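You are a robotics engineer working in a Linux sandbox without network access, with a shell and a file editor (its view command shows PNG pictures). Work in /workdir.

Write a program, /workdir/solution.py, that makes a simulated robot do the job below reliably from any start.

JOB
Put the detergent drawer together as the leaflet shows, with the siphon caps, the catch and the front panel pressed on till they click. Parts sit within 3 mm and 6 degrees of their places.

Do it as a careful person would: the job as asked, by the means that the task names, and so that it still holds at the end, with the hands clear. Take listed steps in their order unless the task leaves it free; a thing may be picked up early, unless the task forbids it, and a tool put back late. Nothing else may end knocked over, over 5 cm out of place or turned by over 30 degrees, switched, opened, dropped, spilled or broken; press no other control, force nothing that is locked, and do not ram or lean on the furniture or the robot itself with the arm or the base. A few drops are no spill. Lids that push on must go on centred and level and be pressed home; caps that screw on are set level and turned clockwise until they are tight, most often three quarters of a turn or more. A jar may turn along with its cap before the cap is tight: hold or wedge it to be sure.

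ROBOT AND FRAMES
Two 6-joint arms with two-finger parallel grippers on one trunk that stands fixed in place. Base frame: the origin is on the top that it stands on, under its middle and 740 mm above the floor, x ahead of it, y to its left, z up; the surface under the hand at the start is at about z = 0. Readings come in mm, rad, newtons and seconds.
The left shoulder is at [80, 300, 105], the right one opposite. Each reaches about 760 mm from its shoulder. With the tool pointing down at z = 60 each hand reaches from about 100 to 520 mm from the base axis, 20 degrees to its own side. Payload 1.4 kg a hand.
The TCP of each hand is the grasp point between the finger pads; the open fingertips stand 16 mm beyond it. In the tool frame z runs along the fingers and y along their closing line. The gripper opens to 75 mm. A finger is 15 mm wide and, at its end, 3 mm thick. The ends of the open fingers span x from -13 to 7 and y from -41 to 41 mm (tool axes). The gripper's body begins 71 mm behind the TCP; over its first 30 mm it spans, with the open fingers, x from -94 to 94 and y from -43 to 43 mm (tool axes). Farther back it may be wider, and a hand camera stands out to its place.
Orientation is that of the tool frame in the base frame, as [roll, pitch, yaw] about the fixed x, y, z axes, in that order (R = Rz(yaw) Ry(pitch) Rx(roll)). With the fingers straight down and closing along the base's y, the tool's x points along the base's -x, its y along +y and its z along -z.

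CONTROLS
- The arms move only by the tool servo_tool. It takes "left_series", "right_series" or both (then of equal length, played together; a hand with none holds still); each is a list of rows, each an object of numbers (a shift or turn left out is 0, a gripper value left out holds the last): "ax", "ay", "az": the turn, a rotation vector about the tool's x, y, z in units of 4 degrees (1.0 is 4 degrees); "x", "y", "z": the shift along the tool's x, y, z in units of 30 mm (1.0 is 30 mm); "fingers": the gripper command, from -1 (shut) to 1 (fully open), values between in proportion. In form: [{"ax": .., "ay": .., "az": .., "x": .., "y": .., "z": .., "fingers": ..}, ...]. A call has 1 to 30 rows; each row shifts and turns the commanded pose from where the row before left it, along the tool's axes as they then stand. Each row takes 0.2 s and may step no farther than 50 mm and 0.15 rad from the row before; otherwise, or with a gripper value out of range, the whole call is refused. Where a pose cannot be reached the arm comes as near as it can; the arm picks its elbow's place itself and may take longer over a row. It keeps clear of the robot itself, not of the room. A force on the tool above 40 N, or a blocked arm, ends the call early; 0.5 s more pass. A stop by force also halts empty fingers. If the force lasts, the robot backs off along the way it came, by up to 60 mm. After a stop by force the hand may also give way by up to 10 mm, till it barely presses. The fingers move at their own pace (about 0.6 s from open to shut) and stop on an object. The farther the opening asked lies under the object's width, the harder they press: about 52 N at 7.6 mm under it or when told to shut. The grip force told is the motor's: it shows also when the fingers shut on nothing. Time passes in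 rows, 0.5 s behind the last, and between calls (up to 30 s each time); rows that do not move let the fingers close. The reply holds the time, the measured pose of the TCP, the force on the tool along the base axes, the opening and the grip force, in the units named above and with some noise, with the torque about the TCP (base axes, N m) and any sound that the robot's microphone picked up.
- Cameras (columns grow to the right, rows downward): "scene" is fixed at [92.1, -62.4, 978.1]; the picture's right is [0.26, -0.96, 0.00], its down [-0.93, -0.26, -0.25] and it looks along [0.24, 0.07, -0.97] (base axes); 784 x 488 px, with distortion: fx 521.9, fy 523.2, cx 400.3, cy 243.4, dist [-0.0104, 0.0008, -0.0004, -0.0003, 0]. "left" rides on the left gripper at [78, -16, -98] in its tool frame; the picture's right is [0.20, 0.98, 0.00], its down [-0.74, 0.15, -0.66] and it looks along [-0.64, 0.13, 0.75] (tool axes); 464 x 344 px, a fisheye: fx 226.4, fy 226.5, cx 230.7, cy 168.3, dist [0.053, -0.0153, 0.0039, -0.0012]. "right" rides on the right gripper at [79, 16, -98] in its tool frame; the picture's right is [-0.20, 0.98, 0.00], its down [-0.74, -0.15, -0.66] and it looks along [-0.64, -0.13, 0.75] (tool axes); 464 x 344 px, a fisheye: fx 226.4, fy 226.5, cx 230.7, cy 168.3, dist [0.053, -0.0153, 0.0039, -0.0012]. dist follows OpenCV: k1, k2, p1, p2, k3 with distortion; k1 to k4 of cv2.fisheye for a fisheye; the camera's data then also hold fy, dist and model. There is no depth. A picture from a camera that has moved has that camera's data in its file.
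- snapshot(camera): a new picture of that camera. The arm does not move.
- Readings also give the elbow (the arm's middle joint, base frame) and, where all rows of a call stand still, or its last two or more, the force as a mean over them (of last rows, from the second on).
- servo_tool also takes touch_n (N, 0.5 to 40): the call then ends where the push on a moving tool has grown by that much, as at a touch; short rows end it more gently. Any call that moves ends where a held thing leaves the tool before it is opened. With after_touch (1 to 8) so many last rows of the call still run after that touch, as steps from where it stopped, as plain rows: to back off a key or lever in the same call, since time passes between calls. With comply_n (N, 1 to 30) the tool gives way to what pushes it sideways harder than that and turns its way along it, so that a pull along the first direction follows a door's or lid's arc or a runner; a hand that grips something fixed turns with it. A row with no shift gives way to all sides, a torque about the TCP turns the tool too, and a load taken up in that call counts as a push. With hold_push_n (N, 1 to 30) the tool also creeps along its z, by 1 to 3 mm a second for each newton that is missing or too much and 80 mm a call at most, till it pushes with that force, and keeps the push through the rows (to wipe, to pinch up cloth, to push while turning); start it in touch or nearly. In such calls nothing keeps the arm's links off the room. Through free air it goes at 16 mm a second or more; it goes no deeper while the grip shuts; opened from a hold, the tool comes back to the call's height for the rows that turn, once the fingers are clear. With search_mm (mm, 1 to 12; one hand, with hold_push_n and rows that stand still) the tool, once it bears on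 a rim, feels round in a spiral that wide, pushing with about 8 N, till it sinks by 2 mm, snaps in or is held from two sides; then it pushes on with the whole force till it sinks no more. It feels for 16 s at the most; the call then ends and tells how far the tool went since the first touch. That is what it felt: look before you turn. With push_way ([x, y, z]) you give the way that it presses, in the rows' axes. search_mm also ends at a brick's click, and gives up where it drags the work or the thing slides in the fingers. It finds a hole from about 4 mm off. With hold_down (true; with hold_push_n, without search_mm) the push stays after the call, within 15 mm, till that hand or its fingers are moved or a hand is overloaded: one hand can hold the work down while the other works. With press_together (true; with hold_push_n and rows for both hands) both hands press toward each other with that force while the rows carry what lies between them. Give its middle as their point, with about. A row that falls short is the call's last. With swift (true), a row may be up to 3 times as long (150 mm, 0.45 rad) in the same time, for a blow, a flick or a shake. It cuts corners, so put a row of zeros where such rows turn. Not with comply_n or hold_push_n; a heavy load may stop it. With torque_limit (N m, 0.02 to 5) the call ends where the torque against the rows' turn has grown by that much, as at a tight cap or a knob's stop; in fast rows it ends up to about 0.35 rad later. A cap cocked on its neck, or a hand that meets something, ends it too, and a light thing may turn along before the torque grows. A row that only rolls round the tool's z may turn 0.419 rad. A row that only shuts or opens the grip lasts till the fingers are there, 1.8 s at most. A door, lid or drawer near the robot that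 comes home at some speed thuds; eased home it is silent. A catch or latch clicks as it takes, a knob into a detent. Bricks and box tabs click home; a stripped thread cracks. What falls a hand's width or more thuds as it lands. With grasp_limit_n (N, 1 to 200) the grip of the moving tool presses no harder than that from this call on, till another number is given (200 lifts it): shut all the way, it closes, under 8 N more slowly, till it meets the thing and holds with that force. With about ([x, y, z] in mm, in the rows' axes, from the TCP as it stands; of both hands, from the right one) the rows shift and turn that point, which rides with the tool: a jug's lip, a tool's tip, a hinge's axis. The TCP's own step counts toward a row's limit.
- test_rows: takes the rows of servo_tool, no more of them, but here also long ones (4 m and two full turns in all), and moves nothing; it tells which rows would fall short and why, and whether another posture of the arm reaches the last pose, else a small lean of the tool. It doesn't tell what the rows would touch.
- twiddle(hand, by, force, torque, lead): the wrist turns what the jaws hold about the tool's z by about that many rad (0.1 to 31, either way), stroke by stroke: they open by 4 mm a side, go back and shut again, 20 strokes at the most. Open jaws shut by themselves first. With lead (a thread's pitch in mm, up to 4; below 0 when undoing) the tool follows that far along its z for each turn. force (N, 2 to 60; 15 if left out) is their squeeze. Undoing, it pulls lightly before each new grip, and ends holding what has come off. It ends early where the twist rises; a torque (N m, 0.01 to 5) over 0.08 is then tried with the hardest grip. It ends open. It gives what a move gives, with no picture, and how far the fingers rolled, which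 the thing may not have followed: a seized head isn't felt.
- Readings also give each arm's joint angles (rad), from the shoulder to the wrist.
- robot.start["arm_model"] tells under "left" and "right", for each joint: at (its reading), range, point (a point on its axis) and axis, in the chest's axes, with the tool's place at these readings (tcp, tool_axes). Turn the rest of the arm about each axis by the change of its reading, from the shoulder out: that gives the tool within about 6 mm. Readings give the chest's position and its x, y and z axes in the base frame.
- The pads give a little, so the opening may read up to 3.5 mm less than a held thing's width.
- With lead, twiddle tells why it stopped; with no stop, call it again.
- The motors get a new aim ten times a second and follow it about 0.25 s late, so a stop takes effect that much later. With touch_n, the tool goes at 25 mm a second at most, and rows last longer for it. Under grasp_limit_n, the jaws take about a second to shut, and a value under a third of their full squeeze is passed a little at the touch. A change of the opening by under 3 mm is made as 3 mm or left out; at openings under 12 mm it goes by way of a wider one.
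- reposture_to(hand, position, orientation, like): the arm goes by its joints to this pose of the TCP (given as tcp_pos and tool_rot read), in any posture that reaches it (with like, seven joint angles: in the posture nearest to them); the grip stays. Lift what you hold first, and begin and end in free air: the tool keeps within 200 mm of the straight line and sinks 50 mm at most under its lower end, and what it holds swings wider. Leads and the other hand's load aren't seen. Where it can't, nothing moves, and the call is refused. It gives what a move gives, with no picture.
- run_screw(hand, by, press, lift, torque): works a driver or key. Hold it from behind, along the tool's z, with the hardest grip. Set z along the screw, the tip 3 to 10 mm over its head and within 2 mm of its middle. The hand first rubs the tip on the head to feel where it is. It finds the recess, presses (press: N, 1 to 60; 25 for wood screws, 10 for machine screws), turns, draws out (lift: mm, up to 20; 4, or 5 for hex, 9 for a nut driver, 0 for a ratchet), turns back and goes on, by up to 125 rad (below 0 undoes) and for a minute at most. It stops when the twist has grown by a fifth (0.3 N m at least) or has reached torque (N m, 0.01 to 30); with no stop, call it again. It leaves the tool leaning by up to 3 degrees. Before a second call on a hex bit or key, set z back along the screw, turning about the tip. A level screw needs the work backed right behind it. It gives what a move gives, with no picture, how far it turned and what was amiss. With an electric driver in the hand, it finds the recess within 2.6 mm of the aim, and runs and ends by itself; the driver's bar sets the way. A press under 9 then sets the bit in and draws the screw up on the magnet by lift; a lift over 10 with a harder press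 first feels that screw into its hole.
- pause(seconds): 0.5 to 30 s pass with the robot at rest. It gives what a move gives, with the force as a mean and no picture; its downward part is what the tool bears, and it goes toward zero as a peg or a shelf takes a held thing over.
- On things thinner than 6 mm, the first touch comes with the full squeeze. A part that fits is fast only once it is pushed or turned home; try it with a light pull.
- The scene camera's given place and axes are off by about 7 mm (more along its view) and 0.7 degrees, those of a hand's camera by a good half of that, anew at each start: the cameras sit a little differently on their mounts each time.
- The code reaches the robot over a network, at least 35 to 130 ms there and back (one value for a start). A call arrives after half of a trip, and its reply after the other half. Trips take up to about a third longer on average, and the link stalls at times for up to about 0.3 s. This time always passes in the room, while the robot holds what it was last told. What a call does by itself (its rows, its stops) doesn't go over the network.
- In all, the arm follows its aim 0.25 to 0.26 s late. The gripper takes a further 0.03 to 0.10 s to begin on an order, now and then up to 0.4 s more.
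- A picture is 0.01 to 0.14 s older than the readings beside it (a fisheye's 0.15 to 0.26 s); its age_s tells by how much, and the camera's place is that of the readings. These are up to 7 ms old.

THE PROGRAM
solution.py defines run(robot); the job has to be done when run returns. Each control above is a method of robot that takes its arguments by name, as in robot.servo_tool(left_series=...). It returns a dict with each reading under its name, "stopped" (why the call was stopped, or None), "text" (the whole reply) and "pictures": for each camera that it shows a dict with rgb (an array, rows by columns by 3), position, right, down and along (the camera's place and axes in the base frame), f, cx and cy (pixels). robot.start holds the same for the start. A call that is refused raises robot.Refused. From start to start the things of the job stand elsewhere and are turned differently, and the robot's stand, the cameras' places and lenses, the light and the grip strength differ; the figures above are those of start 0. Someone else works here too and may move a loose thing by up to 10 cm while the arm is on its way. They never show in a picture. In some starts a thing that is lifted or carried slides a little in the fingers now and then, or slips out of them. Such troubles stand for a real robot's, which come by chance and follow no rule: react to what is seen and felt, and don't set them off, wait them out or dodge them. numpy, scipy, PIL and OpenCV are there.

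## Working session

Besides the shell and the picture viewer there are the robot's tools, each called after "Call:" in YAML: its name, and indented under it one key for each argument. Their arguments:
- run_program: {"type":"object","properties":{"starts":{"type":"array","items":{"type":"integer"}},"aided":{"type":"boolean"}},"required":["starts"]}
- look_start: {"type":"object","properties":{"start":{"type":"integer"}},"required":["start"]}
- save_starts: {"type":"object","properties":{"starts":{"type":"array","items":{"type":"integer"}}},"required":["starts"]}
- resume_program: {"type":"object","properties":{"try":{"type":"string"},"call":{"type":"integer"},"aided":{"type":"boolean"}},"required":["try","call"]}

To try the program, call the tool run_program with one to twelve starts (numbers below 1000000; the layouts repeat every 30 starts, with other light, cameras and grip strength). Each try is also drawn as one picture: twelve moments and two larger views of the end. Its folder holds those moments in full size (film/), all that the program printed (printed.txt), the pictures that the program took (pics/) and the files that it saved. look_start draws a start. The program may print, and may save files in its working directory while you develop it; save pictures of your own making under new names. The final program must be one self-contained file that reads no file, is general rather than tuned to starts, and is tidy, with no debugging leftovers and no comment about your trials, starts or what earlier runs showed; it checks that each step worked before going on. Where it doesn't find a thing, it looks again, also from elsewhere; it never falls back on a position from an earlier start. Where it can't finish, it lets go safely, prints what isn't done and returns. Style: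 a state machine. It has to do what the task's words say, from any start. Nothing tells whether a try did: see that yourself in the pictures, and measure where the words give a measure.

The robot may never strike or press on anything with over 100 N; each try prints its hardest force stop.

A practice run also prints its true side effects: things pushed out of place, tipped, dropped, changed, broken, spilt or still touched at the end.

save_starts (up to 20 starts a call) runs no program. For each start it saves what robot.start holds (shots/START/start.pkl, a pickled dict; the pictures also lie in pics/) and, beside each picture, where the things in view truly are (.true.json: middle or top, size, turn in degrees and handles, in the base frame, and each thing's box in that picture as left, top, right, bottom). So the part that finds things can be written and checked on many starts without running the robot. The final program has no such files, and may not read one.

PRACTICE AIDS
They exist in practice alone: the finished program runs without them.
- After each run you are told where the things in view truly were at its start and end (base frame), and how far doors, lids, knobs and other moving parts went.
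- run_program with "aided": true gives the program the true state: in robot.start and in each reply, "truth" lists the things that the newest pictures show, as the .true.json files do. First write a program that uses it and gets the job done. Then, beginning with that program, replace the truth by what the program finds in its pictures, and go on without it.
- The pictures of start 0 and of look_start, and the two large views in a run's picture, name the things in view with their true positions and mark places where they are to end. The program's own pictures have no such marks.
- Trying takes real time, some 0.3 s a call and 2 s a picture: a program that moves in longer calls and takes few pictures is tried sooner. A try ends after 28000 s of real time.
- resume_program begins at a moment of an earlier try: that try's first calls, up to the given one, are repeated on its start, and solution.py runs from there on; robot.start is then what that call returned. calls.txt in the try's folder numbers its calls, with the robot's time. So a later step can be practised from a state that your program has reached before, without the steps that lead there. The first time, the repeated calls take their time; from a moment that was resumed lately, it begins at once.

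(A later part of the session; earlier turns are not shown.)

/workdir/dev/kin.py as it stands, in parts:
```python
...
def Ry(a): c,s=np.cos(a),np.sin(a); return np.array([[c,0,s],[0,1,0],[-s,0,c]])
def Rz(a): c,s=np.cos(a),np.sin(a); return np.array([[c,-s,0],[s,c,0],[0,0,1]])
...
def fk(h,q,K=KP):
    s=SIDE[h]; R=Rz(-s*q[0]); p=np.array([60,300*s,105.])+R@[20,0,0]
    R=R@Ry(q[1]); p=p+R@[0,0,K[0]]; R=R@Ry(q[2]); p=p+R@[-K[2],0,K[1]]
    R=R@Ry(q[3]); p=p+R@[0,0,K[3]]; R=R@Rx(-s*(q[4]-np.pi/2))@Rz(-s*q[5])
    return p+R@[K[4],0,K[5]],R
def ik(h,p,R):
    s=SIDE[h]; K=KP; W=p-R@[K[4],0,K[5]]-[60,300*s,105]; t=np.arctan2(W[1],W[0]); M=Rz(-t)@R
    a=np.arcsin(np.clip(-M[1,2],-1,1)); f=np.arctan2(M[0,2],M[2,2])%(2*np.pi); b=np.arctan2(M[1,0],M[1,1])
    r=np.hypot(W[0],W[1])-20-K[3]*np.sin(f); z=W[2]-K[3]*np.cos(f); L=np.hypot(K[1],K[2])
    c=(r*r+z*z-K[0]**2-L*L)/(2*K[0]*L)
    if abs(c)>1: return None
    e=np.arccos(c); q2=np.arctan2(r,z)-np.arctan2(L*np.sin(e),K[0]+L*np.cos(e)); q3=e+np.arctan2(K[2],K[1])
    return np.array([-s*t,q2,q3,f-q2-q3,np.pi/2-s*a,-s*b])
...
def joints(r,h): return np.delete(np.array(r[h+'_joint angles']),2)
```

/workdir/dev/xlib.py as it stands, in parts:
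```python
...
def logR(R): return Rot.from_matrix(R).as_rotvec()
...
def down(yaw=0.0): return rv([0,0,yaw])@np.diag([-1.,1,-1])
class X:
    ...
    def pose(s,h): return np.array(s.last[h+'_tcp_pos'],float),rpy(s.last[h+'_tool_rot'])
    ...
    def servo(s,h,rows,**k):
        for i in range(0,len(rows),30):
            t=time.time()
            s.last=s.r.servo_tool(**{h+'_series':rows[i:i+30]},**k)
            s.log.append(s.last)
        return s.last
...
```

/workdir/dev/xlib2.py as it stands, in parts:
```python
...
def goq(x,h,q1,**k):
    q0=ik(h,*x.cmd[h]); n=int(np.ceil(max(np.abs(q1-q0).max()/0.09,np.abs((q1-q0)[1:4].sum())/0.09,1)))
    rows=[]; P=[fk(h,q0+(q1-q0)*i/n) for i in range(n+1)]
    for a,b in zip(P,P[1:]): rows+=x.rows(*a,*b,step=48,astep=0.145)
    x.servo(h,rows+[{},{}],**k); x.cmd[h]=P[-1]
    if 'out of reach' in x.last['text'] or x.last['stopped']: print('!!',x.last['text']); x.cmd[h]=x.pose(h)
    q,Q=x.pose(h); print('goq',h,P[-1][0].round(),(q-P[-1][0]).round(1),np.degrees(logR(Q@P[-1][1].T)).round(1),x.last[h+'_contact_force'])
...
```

```bash
cd /workdir; cat > dev/x5.py <<'E'
def run(robot):
    x=X(robot); out=[]
    home=np.array([0,-0.2,1.3,1.2,1.57,0])
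    goq(x,'right',home); h='right'
    def jq(qs,tag,still=1):
        rows=[]
        for q in qs:
            P=fk(h,q); rows+=x.rows(*x.cmd[h],*P,step=48,astep=0.145); x.cmd[h]=P
        x.servo(h,rows+[{}]*still); r=x.last
        out.append(dict(tag=tag,cmd=np.array(qs[-1]),q=joints(r,h),qi=ik(h,*x.pose(h)),F=np.array(r.get(h+'_mean force',r[h+'_contact_force'])),M=np.array(r[h+'_moment']),t=r['time_s']))
    rng=np.random.default_rng(0)
    for name,p,R in(('A',[300,-60,110],down(0.7)),('B',[500,-60,120],Rz(0.5)@Ry(-0.6)@down())):
        q0=ik(h,np.array(p,float),R); goq(x,h,q0)
        s=np.sign(ik(h,np.array(p,float)-[0,0,5],R)-q0); s[s==0]=1; print(name,q0.round(2),s)
        back=np.array([.03,.07,.06,.04,.025,.035])*s
        for n in (1,3,6):
            for i in range(7):
                q=q0+rng.normal(size=6)*0.004
                jq([q-back,q-back]+[q-back*(1-(k+1)/n) for k in range(n)],(name,'rep',n))
        q=q0-back; jq([q],(name,'back'))
        for i in range(26): q=q+s*np.array([.002,.005,.004,.003,.002,.002]); jq([q],(name,'creep'),0)
        for i in range(26): q=q-s*np.array([.002,.005,.004,.003,.002,.002]); jq([q],(name,'creepback'),0)
    pickle.dump(out,open('out.pkl','wb'))
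E
cat dev/xlib.py dev/kin.py dev/xlib2.py dev/x5.py > solution.py
```

```text
(no output)
```

Call:
run_program:
  starts: [1]

```text
start 1: the program ran to its end; ended at 172 s after 151 calls; force stops 0; side effects: none; picture: runs/008_start1/film.png
truly, at the start (base frame, mm): detergent drawer middle [372.0, 3.0, 23.0], turned -93.0 degrees; softener cup middle [132.0, -94.0, 28.0], turned 139.0 degrees; bleach cup middle [442.0, 161.0, 28.0], turned -57.0 degrees; tablet basket middle [549.0, 34.0, 28.0], turned 9.0 degrees; liquid gate middle [398.0, -310.0, 37.0], turned -90.0 degrees; siphon cap middle [333.0, -229.0, 14.0], turned 23.0 degrees; siphon cap middle [541.0, -116.0, 14.0], turned 125.0 degrees; release catch middle [335.0, -110.0, 14.0], turned -61.0 degrees; drawer front panel middle [304.0, 233.0, 15.0], turned 94.0 degrees; detergent drawer leaflet middle [708.0, 37.0, 133.0], turned -88.0 degrees
truly, at the end (base frame, mm): detergent drawer middle [372.0, 3.0, 23.0], turned -93.0 degrees; softener cup middle [132.0, -94.0, 28.0], turned 139.0 degrees; bleach cup middle [442.0, 161.0, 28.0], turned -57.0 degrees; tablet basket middle [549.0, 34.0, 28.0], turned 9.0 degrees; liquid gate middle [398.0, -310.0, 37.0], turned -90.0 degrees; siphon cap middle [333.0, -229.0, 14.0], turned 23.0 degrees; siphon cap middle [541.0, -116.0, 14.0], turned 125.0 degrees; release catch middle [335.0, -110.0, 14.0], turned -61.0 degrees; drawer front panel middle [304.0, 233.0, 15.0], turned 94.0 degrees; detergent drawer leaflet middle [708.0, 37.0, 133.0], turned -88.0 degrees
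goq right [ 368. -300.  335.] [-2.9  4.3  1.4] [0.8 0.5 0.4] [2.2, 0.5, 5.1]
goq right [300. -60. 110.] [2.4 4.1 6.1] [ 1.7 -0.8  0.6] [0.3, -0.2, 2.1]
A [0.78 0.44 1.35 1.35 1.57 0.08] [ 1. -1.  1. -1.  1.  1.]
goq right [500. -60. 120.] [-9.1 -3.6  0.9] [ 0.1  1.  -0.4] [-7.7, -3.5, -2.7]
B [ 0.5   0.52  1.26  0.76  1.57 -0.  ] [ 1. -1.  1. -1.  1.  1.]
```

```bash
cd /workdir/dev; cat > t8.py <<'E'
exec(open('xlib.py').read()); exec(open('kin.py').read())
np.set_printoptions(linewidth=200,suppress=True)
O=pickle.load(open('../runs/008_start1/out.pkl','rb')); h='right'
def J(q):
    p,R=fk(h,q); return np.array([np.r_[(fk(h,q+1e-5*e)[0]-p)/1e3,logR(fk(h,q+1e-5*e)[1]@R.T)]/1e-5 for e in np.eye(6)]).T
for n in 'AB':
    o=[x for x in O if x['tag'][0]==n]; tau=np.array([J(x['q']).T@np.r_[x['F'],x['M']] for x in o]); e=np.array([x['qi']-x['cmd'] for x in o])
    print(n,'kp',[np.polyfit(e[:,j],tau[:,j],1).round(2).tolist() for j in range(6)])
    for k in(1,3,6):
        o2=[x for x in o if x['tag'][1:]==('rep',k)]; e=np.array([x['qi']-x['cmd'] for x in o2])*1e3; d=np.array([fk(h,x['qi'])[0]-fk(h,x['cmd'])[0] for x in o2]); print(k,e.mean(0).round(1),e.std(0).round(1),d.std(0).round(2))
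    o2=[x for x in o if x['tag'][1].startswith('creep')]
    for j in range(6): print(j,' '.join('%d'%round(1e3*(x['qi'][j]-x['cmd'][j])) for x in o2))
E
python3 t8.py
```

```text
A kp [[35.02, 0.06], [-29.53, 0.08], [107.65, -1.11], [-130.68, -0.55], [-7.54, -0.01], [6.89, 0.02]]
1 [ -8.2  25.1 -14.5  10.8 -11.7 -13. ] [1.7 3.2 4.5 3.4 1.4 2.6] [0.58 0.67 0.33]
3 [ -6.6  23.4 -13.7   9.8  -9.2 -11.3] [2.8 3.2 4.4 3.5 2.4 2.4] [0.87 0.81 0.52]
6 [ -8.6  22.2 -11.1   8.7 -13.7 -14.4] [1.5 1.2 1.2 1.5 2.3 1.9] [0.24 0.39 0.36]
0 -1 -1 -3 -5 -4 -6 -8 -8 -10 -10 -11 -8 -10 -11 -10 -12 -9 -10 -12 -9 -8 -10 -11 -10 -11 -10 -8 -6 -5 -3 -3 -2 -2 0 2 3 5 7 6 6 6 6 8 3 4 7 5 6 5 7 5 7
1 -16 -11 -6 -2 3 10 13 18 24 22 22 25 27 22 24 27 19 17 22 15 18 23 13 17 23 21 16 9 5 0 -4 -10 -14 -19 -25 -29 -21 -27 -25 -25 -28 -29 -20 -24 -26 -23 -25 -23 -24 -27 -24 -25
2 17 12 8 5 0 -6 -4 -1 -7 -7 -3 -8 -11 -5 -5 -8 -3 2 -3 1 0 -4 6 4 -2 -4 1 8 11 15 19 23 25 28 32 36 27 32 30 30 32 37 23 29 30 27 28 29 29 31 26 30
3 -8 -2 0 3 4 9 5 2 6 2 3 8 9 7 7 9 4 1 4 3 4 7 -1 1 6 7 3 -5 -6 -9 -11 -13 -12 -14 -17 -20 -11 -15 -13 -13 -14 -18 -10 -14 -14 -11 -14 -14 -16 -16 -13 -15
4 6 5 3 1 1 -3 -4 -5 -7 -9 -11 -11 -13 -15 -14 -15 -15 -15 -17 -15 -13 -15 -14 -14 -13 -14 -12 -10 -8 -6 -6 -4 -2 0 2 4 5 7 8 10 12 11 12 10 10 13 10 12 11 13 11 10
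5 5 4 2 1 0 -3 -4 -5 -7 -9 -11 -12 -14 -15 -15 -12 -12 -14 -16 -18 -14 -14 -12 -15 -14 -14 -12 -10 -9 -7 -5 -4 -2 0 2 4 4 6 10 12 13 9 11 11 10 10 11 10 11 10 12 10
B kp [[48.07, 0.07], [-38.96, 0.12], [131.96, -1.34], [-137.25, -0.26], [-7.61, -0.02], [7.86, 0.0]]
1 [ -8.7  27.   -9.   14.1 -12.7 -13.6] [2.1 2.7 5.  2.8 2.2 1.5] [0.93 0.86 1.34]
3 [ -6.7  24.4  -9.6  14.5 -10.3 -11.7] [1.  4.3 6.7 5.6 3.8 2.5] [0.62 0.43 0.73]
6 [ -7.9  24.4 -11.1  15.4 -12.7 -12.1] [1.  2.6 2.7 2.5 2.5 1.8] [0.25 0.34 0.93]
0 2 1 0 -1 -2 -3 -4 -6 -7 -9 -10 -8 -10 -10 -7 -8 -7 -9 -6 -8 -10 -11 -8 -10 -10 -8 -5 -4 -2 -1 1 2 1 2 4 6 8 10 7 8 4 4 3 6 7 7 6 6 5 3 5 5
1 -16 -9 -4 1 5 10 15 21 23 28 27 19 24 27 20 24 21 27 25 30 25 26 22 20 25 28 23 18 12 8 4 -1 -5 -10 -17 -21 -26 -31 -31 -33 -27 -30 -34 -27 -30 -28 -29 -28 -31 -30 -28 -29
2 14 6 2 -3 -5 -10 -3 -9 -4 -9 -11 3 -3 -4 -1 -5 -5 -10 -9 -14 -9 -8 -1 3 -4 -10 -6 -2 5 7 10 15 19 23 25 27 31 34 33 38 29 33 35 33 32 30 31 30 32 32 28 32
3 -4 3 7 10 10 14 9 12 9 11 14 7 9 9 9 12 11 14 11 14 14 10 9 1 7 11 8 4 -2 -3 -5 -9 -11 -14 -13 -12 -16 -18 -16 -20 -16 -20 -21 -15 -14 -15 -15 -15 -17 -16 -13 -17
4 6 7 4 3 1 -1 -2 -5 -6 -9 -9 -12 -14 -15 -16 -16 -17 -20 -14 -15 -17 -18 -14 -15 -14 -16 -13 -12 -10 -7 -4 -2 -4 -1 1 3 7 9 6 10 8 7 6 10 12 12 9 10 11 5 6 8
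5 14 7 5 4 2 0 -1 -3 -5 -8 -9 -11 -13 -13 -13 -12 -11 -13 -14 -16 -17 -17 -10 -11 -12 -11 -7 -5 -5 -2 0 3 2 5 7 9 11 13 7 9 8 8 9 12 12 13 14 15 15 8 9 11
```

```bash
cd /workdir; ls; ls dev src runs; cat src/a_geom.py
```

```text
dev
pics
runs
shots
solution.py
src
start0
view
dev:
cam.py
fing.py
kin.py
leaf.py
m1.py
mont.py
sheet.py
t1.py
t2.pkl
t2.py
t3.py
t4.py
t5.py
t6.py
t7.pkl
t7.py
t8.py
trk.py
x1.py
x2.py
x3.py
x4.py
x5.py
xlib.py
xlib2.py

runs:
002_start1
004_start17
005_start17
006_start25
007_start27
008_start1

src:
a_geom.py
import itertools

import cv2
import numpy as np
from scipy.spatial import ConvexHull
from scipy.spatial.transform import Rotation

# ---------------------------------------------------------------- geometry

EX, EY, EZ = np.eye(3)
DEG = np.pi / 180


def unit(v):
    v = np.asarray(v, float)
    return v / (np.linalg.norm(v, axis=-1, keepdims=True) + 1e-12)


def turn(vector):
    """Rotation matrix of a rotation vector."""
    return cv2.Rodrigues(np.asarray(vector, float))[0]


def turn_of(matrix):
    """Rotation vector of a rotation matrix."""
    return Rotation.from_matrix(matrix).as_rotvec()


def pose(R=None, p=(0, 0, 0)):
    T = np.eye(4)
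    if R is not None:
        T[:3, :3] = R
    T[:3, 3] = p
    return T


def inv(T):
    return pose(T[:3, :3].T, -T[:3, :3].T @ T[:3, 3])


def apply(T, points):
    return np.asarray(points) @ T[:3, :3].T + T[:3, 3]


def nudge(v):
    """Pose of a six-vector: shift in mm, then turn in rad."""
    return pose(turn(v[3:]), v[:3])


def offset(T):
    """Six-vector of a pose."""
    return np.r_[T[:3, 3], turn_of(T[:3, :3])]


def shifted(T, shift):
    return pose(T[:3, :3], T[:3, 3] + shift)


def skew(v):
    return np.array([[0, -v[2], v[1]], [v[2], 0, -v[0]], [-v[1], v[0], 0]])


def adjoint(T):
    """Carries six-vectors from a pose's own axes to the frame that it is given in."""
    R = T[:3, :3]
    return np.block([[R, skew(T[:3, 3]) @ R], [np.zeros((3, 3)), R]])


def spread(mm, degrees):
    """Covariance of a six-vector."""
    return np.diag(np.r_[np.ones(3) * mm, np.ones(3) * degrees * DEG] ** 2)


class Solid:
    """Convex hull of points, with its face planes and its edges."""

    def __init__(self, points):
        points = np.asarray(points, float)
        hull = ConvexHull(points)
        self.corners = points[hull.vertices]
        self.planes = np.unique(hull.equations.round(5), axis=0)
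        self.edges = []
        for i, neighbours in enumerate(hull.neighbors):
            for k, j in enumerate(neighbours):
                first, second = hull.equations[i, :3], hull.equations[j, :3]
                if i < j and first @ second < 0.9999:
                    a, b = points[np.delete(hull.simplices[i], k)]
                    self.edges.append((a, b, first, second))

    def distance(self, points):
        """Signed distance to the surface; a little too small off the corners."""
        return (points @ self.planes[:, :3].T + self.planes[:, 3]).max(-1)

    def hides(self, eye, points):
        """Whether the solid lies between the eye and each point."""
        height = self.planes[:, :3] @ eye + self.planes[:, 3]
        rate = (points - eye) @ self.planes[:, :3].T
        t = -height / np.where(np.abs(rate) < 1e-9, 1e-9, rate)
        enter = np.where(rate < 0, t, 0).max(1)
        leave = np.where(rate >= 0, t, 1).min(1)
        return np.maximum(enter, 0) < np.minimum(leave, 1)


def box(x0, x1, y0, y1, z0, z1):
    return Solid(list(itertools.product((x0, x1), (y0, y1), (z0, z1))))


def drum(z0, r0, z1, r1):
    angles = np.arange(24) * np.pi / 12
    return Solid([(r * np.cos(a), r * np.sin(a), z) for z, r in ((z0, r0), (z1, r1)) for a in angles])


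class Shape:
    """Union of solids, with sample points along its creases and rounded sides."""

    def __init__(self, solids, step=2.5):
        self.solids = solids
        self.corners = np.vstack([s.corners for s in solids])
        self.low, self.high = self.corners.min(0), self.corners.max(0)
        self.middle = (self.low + self.high) / 2
        self.radius = np.linalg.norm(self.high - self.low) / 2
        rows = []
        for solid in solids:
            for a, b, first, second in solid.edges:
                count = max(1, round(np.linalg.norm(b - a) / step))
                rows += [(a + (b - a) * (i + 0.5) / count, unit(b - a), first, second) for i in range(count)]
        point, along, first, second = np.array(rows).transpose(1, 0, 2)
        apart = unit(first - second)
        outward = unit(first + second)
        bare = np.all([self.distance(point + 0.1 * v) > 0.01 for v in (outward, apart, -apart)], axis=0)
        self.point, self.along, self.first, self.second = point[bare], along[bare], first[bare], second[bare]
        self.sharp = (self.first * self.second).sum(1) < 0.8

    def distance(self, points):
        return np.min([s.distance(points) for s in self.solids], axis=0)

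    def hides(self, eye, points):
        return np.any([s.hides(eye, points) for s in self.solids], axis=0)
```

```bash
cd /workdir; cat dev/kin.py dev/cam.py dev/trk.py dev/fing.py dev/sheet.py
```

```text
def Rx(a): c,s=np.cos(a),np.sin(a); return np.array([[1,0,0],[0,c,-s],[0,s,c]])
def Ry(a): c,s=np.cos(a),np.sin(a); return np.array([[c,0,s],[0,1,0],[-s,0,c]])
def Rz(a): c,s=np.cos(a),np.sin(a); return np.array([[c,-s,0],[s,c,0],[0,0,1]])
SIDE={'left':1,'right':-1}
LO=np.array([-2.58,-1.536,0.035,-1.536,0.035,-2.059]); HI=np.array([3.02,2.059,3.054,1.536,3.107,2.059])
KP=[264,245,60,74,44.5,165.7]
def fk(h,q,K=KP):
    s=SIDE[h]; R=Rz(-s*q[0]); p=np.array([60,300*s,105.])+R@[20,0,0]
    R=R@Ry(q[1]); p=p+R@[0,0,K[0]]; R=R@Ry(q[2]); p=p+R@[-K[2],0,K[1]]
    R=R@Ry(q[3]); p=p+R@[0,0,K[3]]; R=R@Rx(-s*(q[4]-np.pi/2))@Rz(-s*q[5])
    return p+R@[K[4],0,K[5]],R
def ik(h,p,R):
    s=SIDE[h]; K=KP; W=p-R@[K[4],0,K[5]]-[60,300*s,105]; t=np.arctan2(W[1],W[0]); M=Rz(-t)@R
    a=np.arcsin(np.clip(-M[1,2],-1,1)); f=np.arctan2(M[0,2],M[2,2])%(2*np.pi); b=np.arctan2(M[1,0],M[1,1])
    r=np.hypot(W[0],W[1])-20-K[3]*np.sin(f); z=W[2]-K[3]*np.cos(f); L=np.hypot(K[1],K[2])
    c=(r*r+z*z-K[0]**2-L*L)/(2*K[0]*L)
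    if abs(c)>1: return None
    e=np.arccos(c); q2=np.arctan2(r,z)-np.arctan2(L*np.sin(e),K[0]+L*np.cos(e)); q3=e+np.arctan2(K[2],K[1])
    return np.array([-s*t,q2,q3,f-q2-q3,np.pi/2-s*a,-s*b])
def margin(h,p,R):
    q=ik(h,np.array(p,float),R)
    return -1 if q is None else min((q-LO).min(),(HI-q).min())
def joints(r,h): return np.delete(np.array(r[h+'_joint angles']),2)
import numpy as np, cv2, pickle, json
from scipy.spatial.transform import Rotation as Rot
def project(c,P):
    P=np.asarray(P,float); R=np.array([c['right'],c['down'],c['along']]); X=(P-np.array(c['position']))@R.T
    d=c['dist']
    if c['model']=='fisheye':
        r=np.hypot(X[...,0],X[...,1])+1e-9; t=np.arctan2(r,X[...,2]); td=t*(1+d[0]*t**2+d[1]*t**4+d[2]*t**6+d[3]*t**8)
        x,y=X[...,0]/r*td,X[...,1]/r*td
    else:
        a,b=X[...,0]/X[...,2],X[...,1]/X[...,2]; r2=a*a+b*b; k=1+d[0]*r2+d[1]*r2*r2+d[4]*r2**3
        x=a*k+2*d[2]*a*b+d[3]*(r2+2*a*a); y=b*k+d[2]*(r2+2*b*b)+2*d[3]*a*b
    return np.stack([c['f']*x+c['cx'],c['fy']*y+c['cy']],-1)
def warp(c,O,U,V,w,h,res):
    u,v=np.meshgrid(np.arange(0,w,res),np.arange(0,h,res))
    P=np.array(O)+u[...,None]*np.array(U)+v[...,None]*np.array(V)
    m=project(c,P).astype(np.float32)
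    return cv2.remap(c['rgb'],m[...,0],m[...,1],cv2.INTER_CUBIC)
def start(s): return pickle.load(open(f'/workdir/shots/{s}/start.pkl','rb'))
def truth(s):
    T={}
    for c in('scene','left','right'):
        for i,t in enumerate(json.load(open(f'/workdir/shots/{s}/pics/000_{c}.true.json'))['things']):
            T[(t['name'],tuple(t['centre']))]=t
    return list(T.values())
exec(open('/workdir/src/a_geom.py').read())
import pickle,time
class View:
    def __init__(s,pic):
        s.rgb=pic['rgb']; s.T=pose(np.array([pic['right'],pic['down'],pic['along']]).T,pic['position'])
        u,_,vt=np.linalg.svd(s.T[:3,:3]); s.T[:3,:3]=u@vt
        s.f=np.array([pic['f'],pic['fy']]); s.c=np.array([pic['cx'],pic['cy']]); s.dist=pic['dist']; s.fish=pic['model']=='fisheye'
        s.im=cv2.GaussianBlur(s.rgb.astype(np.float32),(0,0),0.6)
        s.usable=np.ones(s.rgb.shape[:2],np.uint8)
    def project(s,X):
        r=np.hypot(X[...,0],X[...,1])+1e-9; d=s.dist
        if s.fish:
            t=np.arctan2(r,X[...,2]); t2=np.minimum(t*t,2.2); k=t*(1+t2*(d[0]+t2*(d[1]+t2*(d[2]+t2*d[3]))))/r
        else:
            z=np.maximum(X[...,2],1); t2=np.minimum((r/z)**2,2); k=(1+t2*(d[0]+t2*d[1]))/z
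        return X[...,:2]*k[...,None]*s.f+s.c
    def sample(s,im,uv,interp=cv2.INTER_LINEAR):
        uv=uv.astype(np.float32); sh=uv.shape[:-1]; uv=uv.reshape(sh[0],-1,2)
        o=cv2.remap(im,uv,None,interp,borderMode=cv2.BORDER_CONSTANT); return o.reshape(sh+im.shape[2:])
def visible(view,shape,T):
    eye=inv(T)[:3,3]; ray=unit(eye-shape.point); a=(shape.first*ray).sum(1); b=(shape.second*ray).sum(1)
    outline=(a>0)!=(b>0); ok=outline|(shape.sharp&(a>0)&(b>0))
    i=np.flatnonzero(ok); out=unit(shape.first[i]+shape.second[i])
    i=i[~shape.hides(eye,shape.point[i]+0.3*out+0.3*ray[i])]
    return i,a[i],b[i]
def edges(view,shape,T,reach,up):
    i,a,b=visible(view,shape,T); P=shape.point[i]; uv=view.project(apply(T,P)); t=view.project(apply(T,P+shape.along[i]))-uv
    L=np.linalg.norm(t,axis=1); t=unit(t); n=np.c_[-t[:,1],t[:,0]]
    f,g=shape.first[i],shape.second[i]
    # lit = the face that should be the brighter one
    lit_first=np.where((a>0)&(b>0),f@up>g@up,a>0); F=np.where(lit_first[:,None],f,g); G=np.where(lit_first[:,None],g,f)
    inward=unit(F*(F*G).sum(1)[:,None]-G); sd=((view.project(apply(T,P+inward*0.5))-uv)*n).sum(1); n=n*np.sign(sd)[:,None]
    top=F@up>0.7
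    ok=(view.sample(view.usable,uv[:,None],cv2.INTER_NEAREST)[:,0]>0)&(L>0.3)
    i,P,uv,t,n,top=i[ok],P[ok],uv[ok],t[ok],n[ok],top[ok]
    s=np.arange(-reach-1,reach+1.01,0.5); pts=uv[:,None,None]+s[None,:,None,None]*n[:,None,None]+np.array([-1.2,0,1.2])[None,None,:,None]*t[:,None,None]
    pr=view.sample(view.im,pts).mean(2).mean(-1); g=pr[:,2:]-pr[:,:-2]; g=np.where(top[:,None],g,np.abs(g)); s=s[1:-1]
    peak=(g[:,1:-1]>=g[:,:-2])&(g[:,1:-1]>g[:,2:])&(g[:,1:-1]>2.0)
    den=g[:,:-2]-2*g[:,1:-1]+g[:,2:]; sub=s[1:-1]+0.25*(g[:,:-2]-g[:,2:])/np.minimum(den,-1e-6)
    return i,P,uv,n,sub,np.where(peak,g[:,1:-1],0),top
def jac(view,T,P,n):
    X=apply(T,P); uv=view.project(X); D=np.stack([((view.project(X+0.1*T[:3,k])-uv)*n).sum(1)*10 for k in range(3)],1)
    return uv,np.c_[D,np.cross(P,D)]
def fit(view,shape,T,up=EZ,reaches=(10,6,3,2),prior=None):
    T0=T.copy(); W=np.linalg.inv(prior if prior is not None else spread(30,8))
    for reach in reaches:
        i,P,uv0,n,sub,st,top=edges(view,shape,T,reach,up); wt=np.minimum(st/12,1)
        for sg in (reach*0.6,reach*0.4,reach*0.3,reach*0.25):
            uv,J=jac(view,T,P,n); r=sub-((uv-uv0)*n).sum(1)[:,None]; k=wt*np.exp(-0.5*(r/sg)**2)
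            j=k.argmax(1); ar=np.arange(len(j)); w=k[ar,j]*np.where(top,1,0.4); r=r[ar,j]
            H=(J.T*w)@J/sg**2; d=np.linalg.solve(H+W,(J.T*w)@r/sg**2-W@offset(inv(T0)@T)); T=T@nudge(d)
    return T,dict(score=k[ar,j][top].mean(),P=P,n=n,uv=uv+n*r[:,None],w=w,r=r,i=i,J=J,H=H,top=top)
def draw(view,shape,T,z=3,res=None):
    im=cv2.resize(view.rgb[:,:,::-1],None,fx=z,fy=z,interpolation=cv2.INTER_CUBIC); i,a,b=visible(view,shape,T)
    for u in view.project(apply(T,shape.point[i])): cv2.circle(im,tuple(int(v) for v in((u+.5)*z-.5)*16),12,(0,0,255),-1,cv2.LINE_AA,4)
    return im[::-1,::-1].copy() if view.fish else im
def search(view,shape,T,mm,deg,up=EZ,n=400,seed=0):
    "coarse random search on the signed edge response of the top edges"
    rng=np.random.default_rng(seed); lum=np.log(view.im.mean(-1)+10)
    i,P,uv,nn,sub,st,top=edges(view,shape,T,1,up); P,nn=P[top][::2],nn[top][::2]; C=apply(T,P).mean(0); X=apply(T,P)
    def score(V,sig):
        g=cv2.GaussianBlur(lum,(0,0),sig); G=np.dstack([cv2.Sobel(g,-1,1,0),cv2.Sobel(g,-1,0,1)])*sig/8
        R=Rotation.from_rotvec(V[:,3:]).as_matrix(); Y=np.einsum('kij,nj->kni',R,X)+V[:,None,:3]
        return np.tanh((view.sample(G,view.project(Y))*nn).sum(-1)/0.06).mean(1)
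    s=np.r_[[mm]*3,[deg*DEG]*3]; V=rng.normal(size=(n*8,6))*s
    for k,sig in enumerate((3,3,2.5,2,2,1.5,1.5,1.2)):
        sc=score(V,sig); E=V[np.argsort(-sc)[:n//12]]; best=E[0]; s=s*0.62
        V=np.vstack([E,E[rng.integers(len(E),size=n)]+rng.normal(size=(n,6))*s*rng.uniform(.2,1,(n,1))])
    return nudge(best)@T
def drawer(p={}):
    d=dict(xo=65,xi=62,yb=120,ybi=117,pw=72,pf=-120,pb=-117,c0=3.5,c1=10.5,s0=-100.5,s1=-23,b0=-4,b1=57.5,k0=66,so0=23,so1=50.5,si0=26,si1=47.5,to0=73,to1=110.5,ti0=76,ti1=107.5,sh=46,
      q0=-55.5,q1=-4,q2=-53,q3=-50,g0=5,g1=65,gw=2.75,gt=3,gl=5,gh=46,fl=3); d.update(p); g=type('o',(),d)
    S=[box(-g.pw,g.pw,g.pf,g.pb,0,46),box(-g.xo,g.xo,g.pb,g.s0,0,46),box(-g.xo,-g.xi,g.s0,g.yb,0,46),box(g.xi,g.xo,g.s0,g.yb,0,46),box(-g.xi,g.xi,g.ybi,g.yb,0,46),box(-g.xi,g.xi,g.s0,g.ybi,0,g.fl),
       box(g.c0,g.c1,g.s0,g.ybi,0,46),box(g.c1,g.xi,g.s1,g.b0,0,46),box(g.c1,g.xi,g.b1,g.k0,0,46),box(-g.xi,g.c0,g.q2,g.q3,0,46),box(-g.xi,g.q0,g.s0,g.q2,0,46),box(g.q1,g.c0,g.s0,g.q2,0,46),
       box(g.so0,g.si0,g.to0,g.to1,0,g.sh),box(g.si1,g.so1,g.to0,g.to1,0,g.sh),box(g.si0,g.si1,g.to0,g.ti0,0,g.sh),box(g.si0,g.si1,g.ti1,g.to1,0,g.sh)]
    for y in(g.g0,g.g1):
        for s in(-1,1):
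            for x0,x1 in((-g.xi,-g.xi+g.gl),(g.c0-g.gl,g.c0)): S.append(box(x0,x1,y+s*g.gw,y+s*(g.gw+g.gt),0,g.gh))
    sh=Shape(S); sh.par=d; return sh
def darkmask(v):
    m=(v.im.mean(-1)<0.45*np.median(v.im.mean(-1))+22).astype(np.uint8); n,l=cv2.connectedComponents(m)
    m=np.isin(l,[k for k in np.unique(l[-3]) if k]).astype(np.uint8); v.usable=1-cv2.dilate(m,np.ones((7,7),np.uint8))
def bundle(make,par,axes,obs,fixed=(),iters=5,up=EZ,fitter=None,sym=()):
    "obs: list of [view,T]; axes: name-> axis index"
    par={k:v+1e-3*(j+1) for j,(k,v) in enumerate(par.items())}; names=[k for k in par if k not in fixed]
    for it in range(iters):
        S=make(par); H=np.eye(len(names)+1)*0.05; b=np.zeros(len(names)+1); tot=0; n=0
        for o in obs:
            o[1],r=(fitter or fit)(o[0],S,o[1],up=up,reaches=(2.5,2)); P=r['P']; J=r['J']; w=r['w']; A=np.zeros((len(P),len(names)+1))
            for j,k in enumerate(names):
                S2=make({**par,k:par[k]+1e-4}) if it==0 and False else None
                for ax in np.atleast_1d(axes[k]):
                    m=(np.abs(np.abs(P[:,ax])-abs(par[k]))<1e-5); A[m,j]+=J[m,ax]*np.sign(P[m,ax])*np.sign(par[k])
            A[:,-1]=-1.0*r['top']
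            Hp=np.linalg.inv((J.T*w)@J+1e-6*np.eye(6)); C=(A.T*w)@J
            H+=(A.T*w)@A-C@Hp@C.T; b+=(A.T*w)@r['r']-C@Hp@((J.T*w)@r['r']); tot+=(w*r['r']**2).sum(); n+=w.sum()
        d=np.linalg.solve(H,b)
        for j,k in enumerate(names): par[k]+=d[j]
    sd=np.sqrt(np.diag(np.linalg.inv(H)))*0.3
    print('rms',np.sqrt(tot/n).round(3),'bloom px',d[-1].round(2),' '.join(f'{k}={par[k]:.2f}({sd[j]:.2f})' for j,k in enumerate(names)))
    return par
from trk import *
from sheet import pics,sheet
from cam import start
from scipy.optimize import least_squares
def tool(d,h): return pose(Rotation.from_euler('xyz',d[h+'_tool_rot']).as_matrix(),d[h+'_tcp_pos'])
def mount(h):
    s=1 if h=='left' else -1; R=np.array([[.203*s,-.7386,-.643],[.9792,.153*s,.1334*s],[0,-.6566,.7542]]); u,_,vt=np.linalg.svd(R); return pose(u@vt,[78.6,-16.3*s,-98.1])
def outline(w,p):
    xb1,xb0,t0,t1,z1,t2,xb2=p; xf=6.5
    poly=np.array([(xb2,0,-42),(xb1,0,0),(xb0,0,16),(xf,0,16),(xf,t0,16),(xf,t1,z1),(xf,t2,-40)]); P=[];A=[];S=[]
    for s in(-1,1):
        Q=poly*[1,s,1]+[0,s*w/2,0]
        for (a,b),n in zip(zip(Q,Q[1:]),(16,7,5,3,8,14)):
            for f in np.linspace(0,1,n+2)[1:-1]: P.append(a+(b-a)*f); A.append(unit(b-a)); S.append(s)
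    return np.array(P),np.array(A),np.array(S)
def normals(v,T,P,A,S):
    uv=v.project(apply(T,P)); t=unit(v.project(apply(T,P+A))-uv); return uv,t,np.c_[-t[:,1],t[:,0]]*S[:,None]*SG

PF=np.array([-19,-5.35,2.4,7.2,-11.4,19,-47.8]); SG=1
GRID=np.array(list(itertools.product(np.arange(-12,12.1,1.5),repeat=3)))
def calib(h,v,w=75):
    global SG
    T=inv(mount(h)); P,A,S=outline(w,PF); SG=1; uv,t,n=normals(v,T,P,A,S)
    if ((uv-uv[S==S[0]].mean(0))*n)[S==S[0]].sum()<0: SG=-1; n=-n
    g=cv2.GaussianBlur(np.log(v.im.mean(-1)+10),(0,0),1.5); g=np.dstack([cv2.Sobel(g,-1,1,0),cv2.Sobel(g,-1,0,1)])/8
    sc=np.tanh((v.sample(g,v.project(apply(T,P[None]+GRID[:,None])))*n).sum(-1)/.1).mean(1); x=np.r_[GRID[sc.argmax()],0,0,0]; W=np.linalg.inv(spread(4,0.1))
    for it in range(8):
        T=inv(mount(h))@nudge(x); uv,t,n=normals(v,T,P,A,S); s=np.arange(-4,4.01,.25)
        pr=v.sample(v.im,uv[:,None]+s[None,:,None]*n[:,None],cv2.INTER_CUBIC).mean(-1); g=pr[:,4:]-pr[:,:-4]; s=s[2:-2]; j=np.clip(g.argmax(1),1,len(s)-2); a=np.arange(len(j)); r=s[j]+.125*(g[a,j-1]-g[a,j+1])/np.minimum(g[a,j-1]-2*g[a,j]+g[a,j+1],-1e-6); r=np.clip(r,-4,4)
        wt=np.clip(g[a,j]/10,0,1)/(1+(r/(1.5 if it<4 else .6))**2)/.5**2; _,J=jac(v,T,P,n); x=x+np.linalg.solve((J.T*wt)@J+W,(J.T*wt)@r-W@x)
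    return inv(inv(mount(h))@nudge(x))
import pickle,sys,cv2,numpy as np
def pics(run):
    L=pickle.load(open(f'/workdir/runs/{run}/log.pkl','rb'))
    return [(r.get('tag'),list(r['pictures'].values())[0]) for r in L if r.get('pictures')]
def sheet(ims,n,name='a'):
    while len(ims)%n: ims.append(ims[0]*0)
    cv2.imwrite(f'/workdir/view/{name}.png',np.vstack([np.hstack(ims[i:i+n]) for i in range(0,len(ims),n)]))
if __name__=='__main__':
    P=pics(sys.argv[1]); idx=eval(sys.argv[2]); n=int(sys.argv[3]); z=float(sys.argv[4]); box=eval(sys.argv[5]) if len(sys.argv)>5 else (0,0,464,344)
    ims=[]
    for i in idx:
        im=P[i][1]['rgb'][::-1,::-1,::-1][box[1]:box[3],box[0]:box[2]]
        im=cv2.resize(im,None,fx=z,fy=z,interpolation=cv2.INTER_CUBIC); cv2.putText(im,f'{i} {P[i][0]}',(5,15),0,0.5,(0,0,255),1); ims.append(im)
    sheet(ims,n); print([(i,p[0]) for i,p in enumerate(P)])
```

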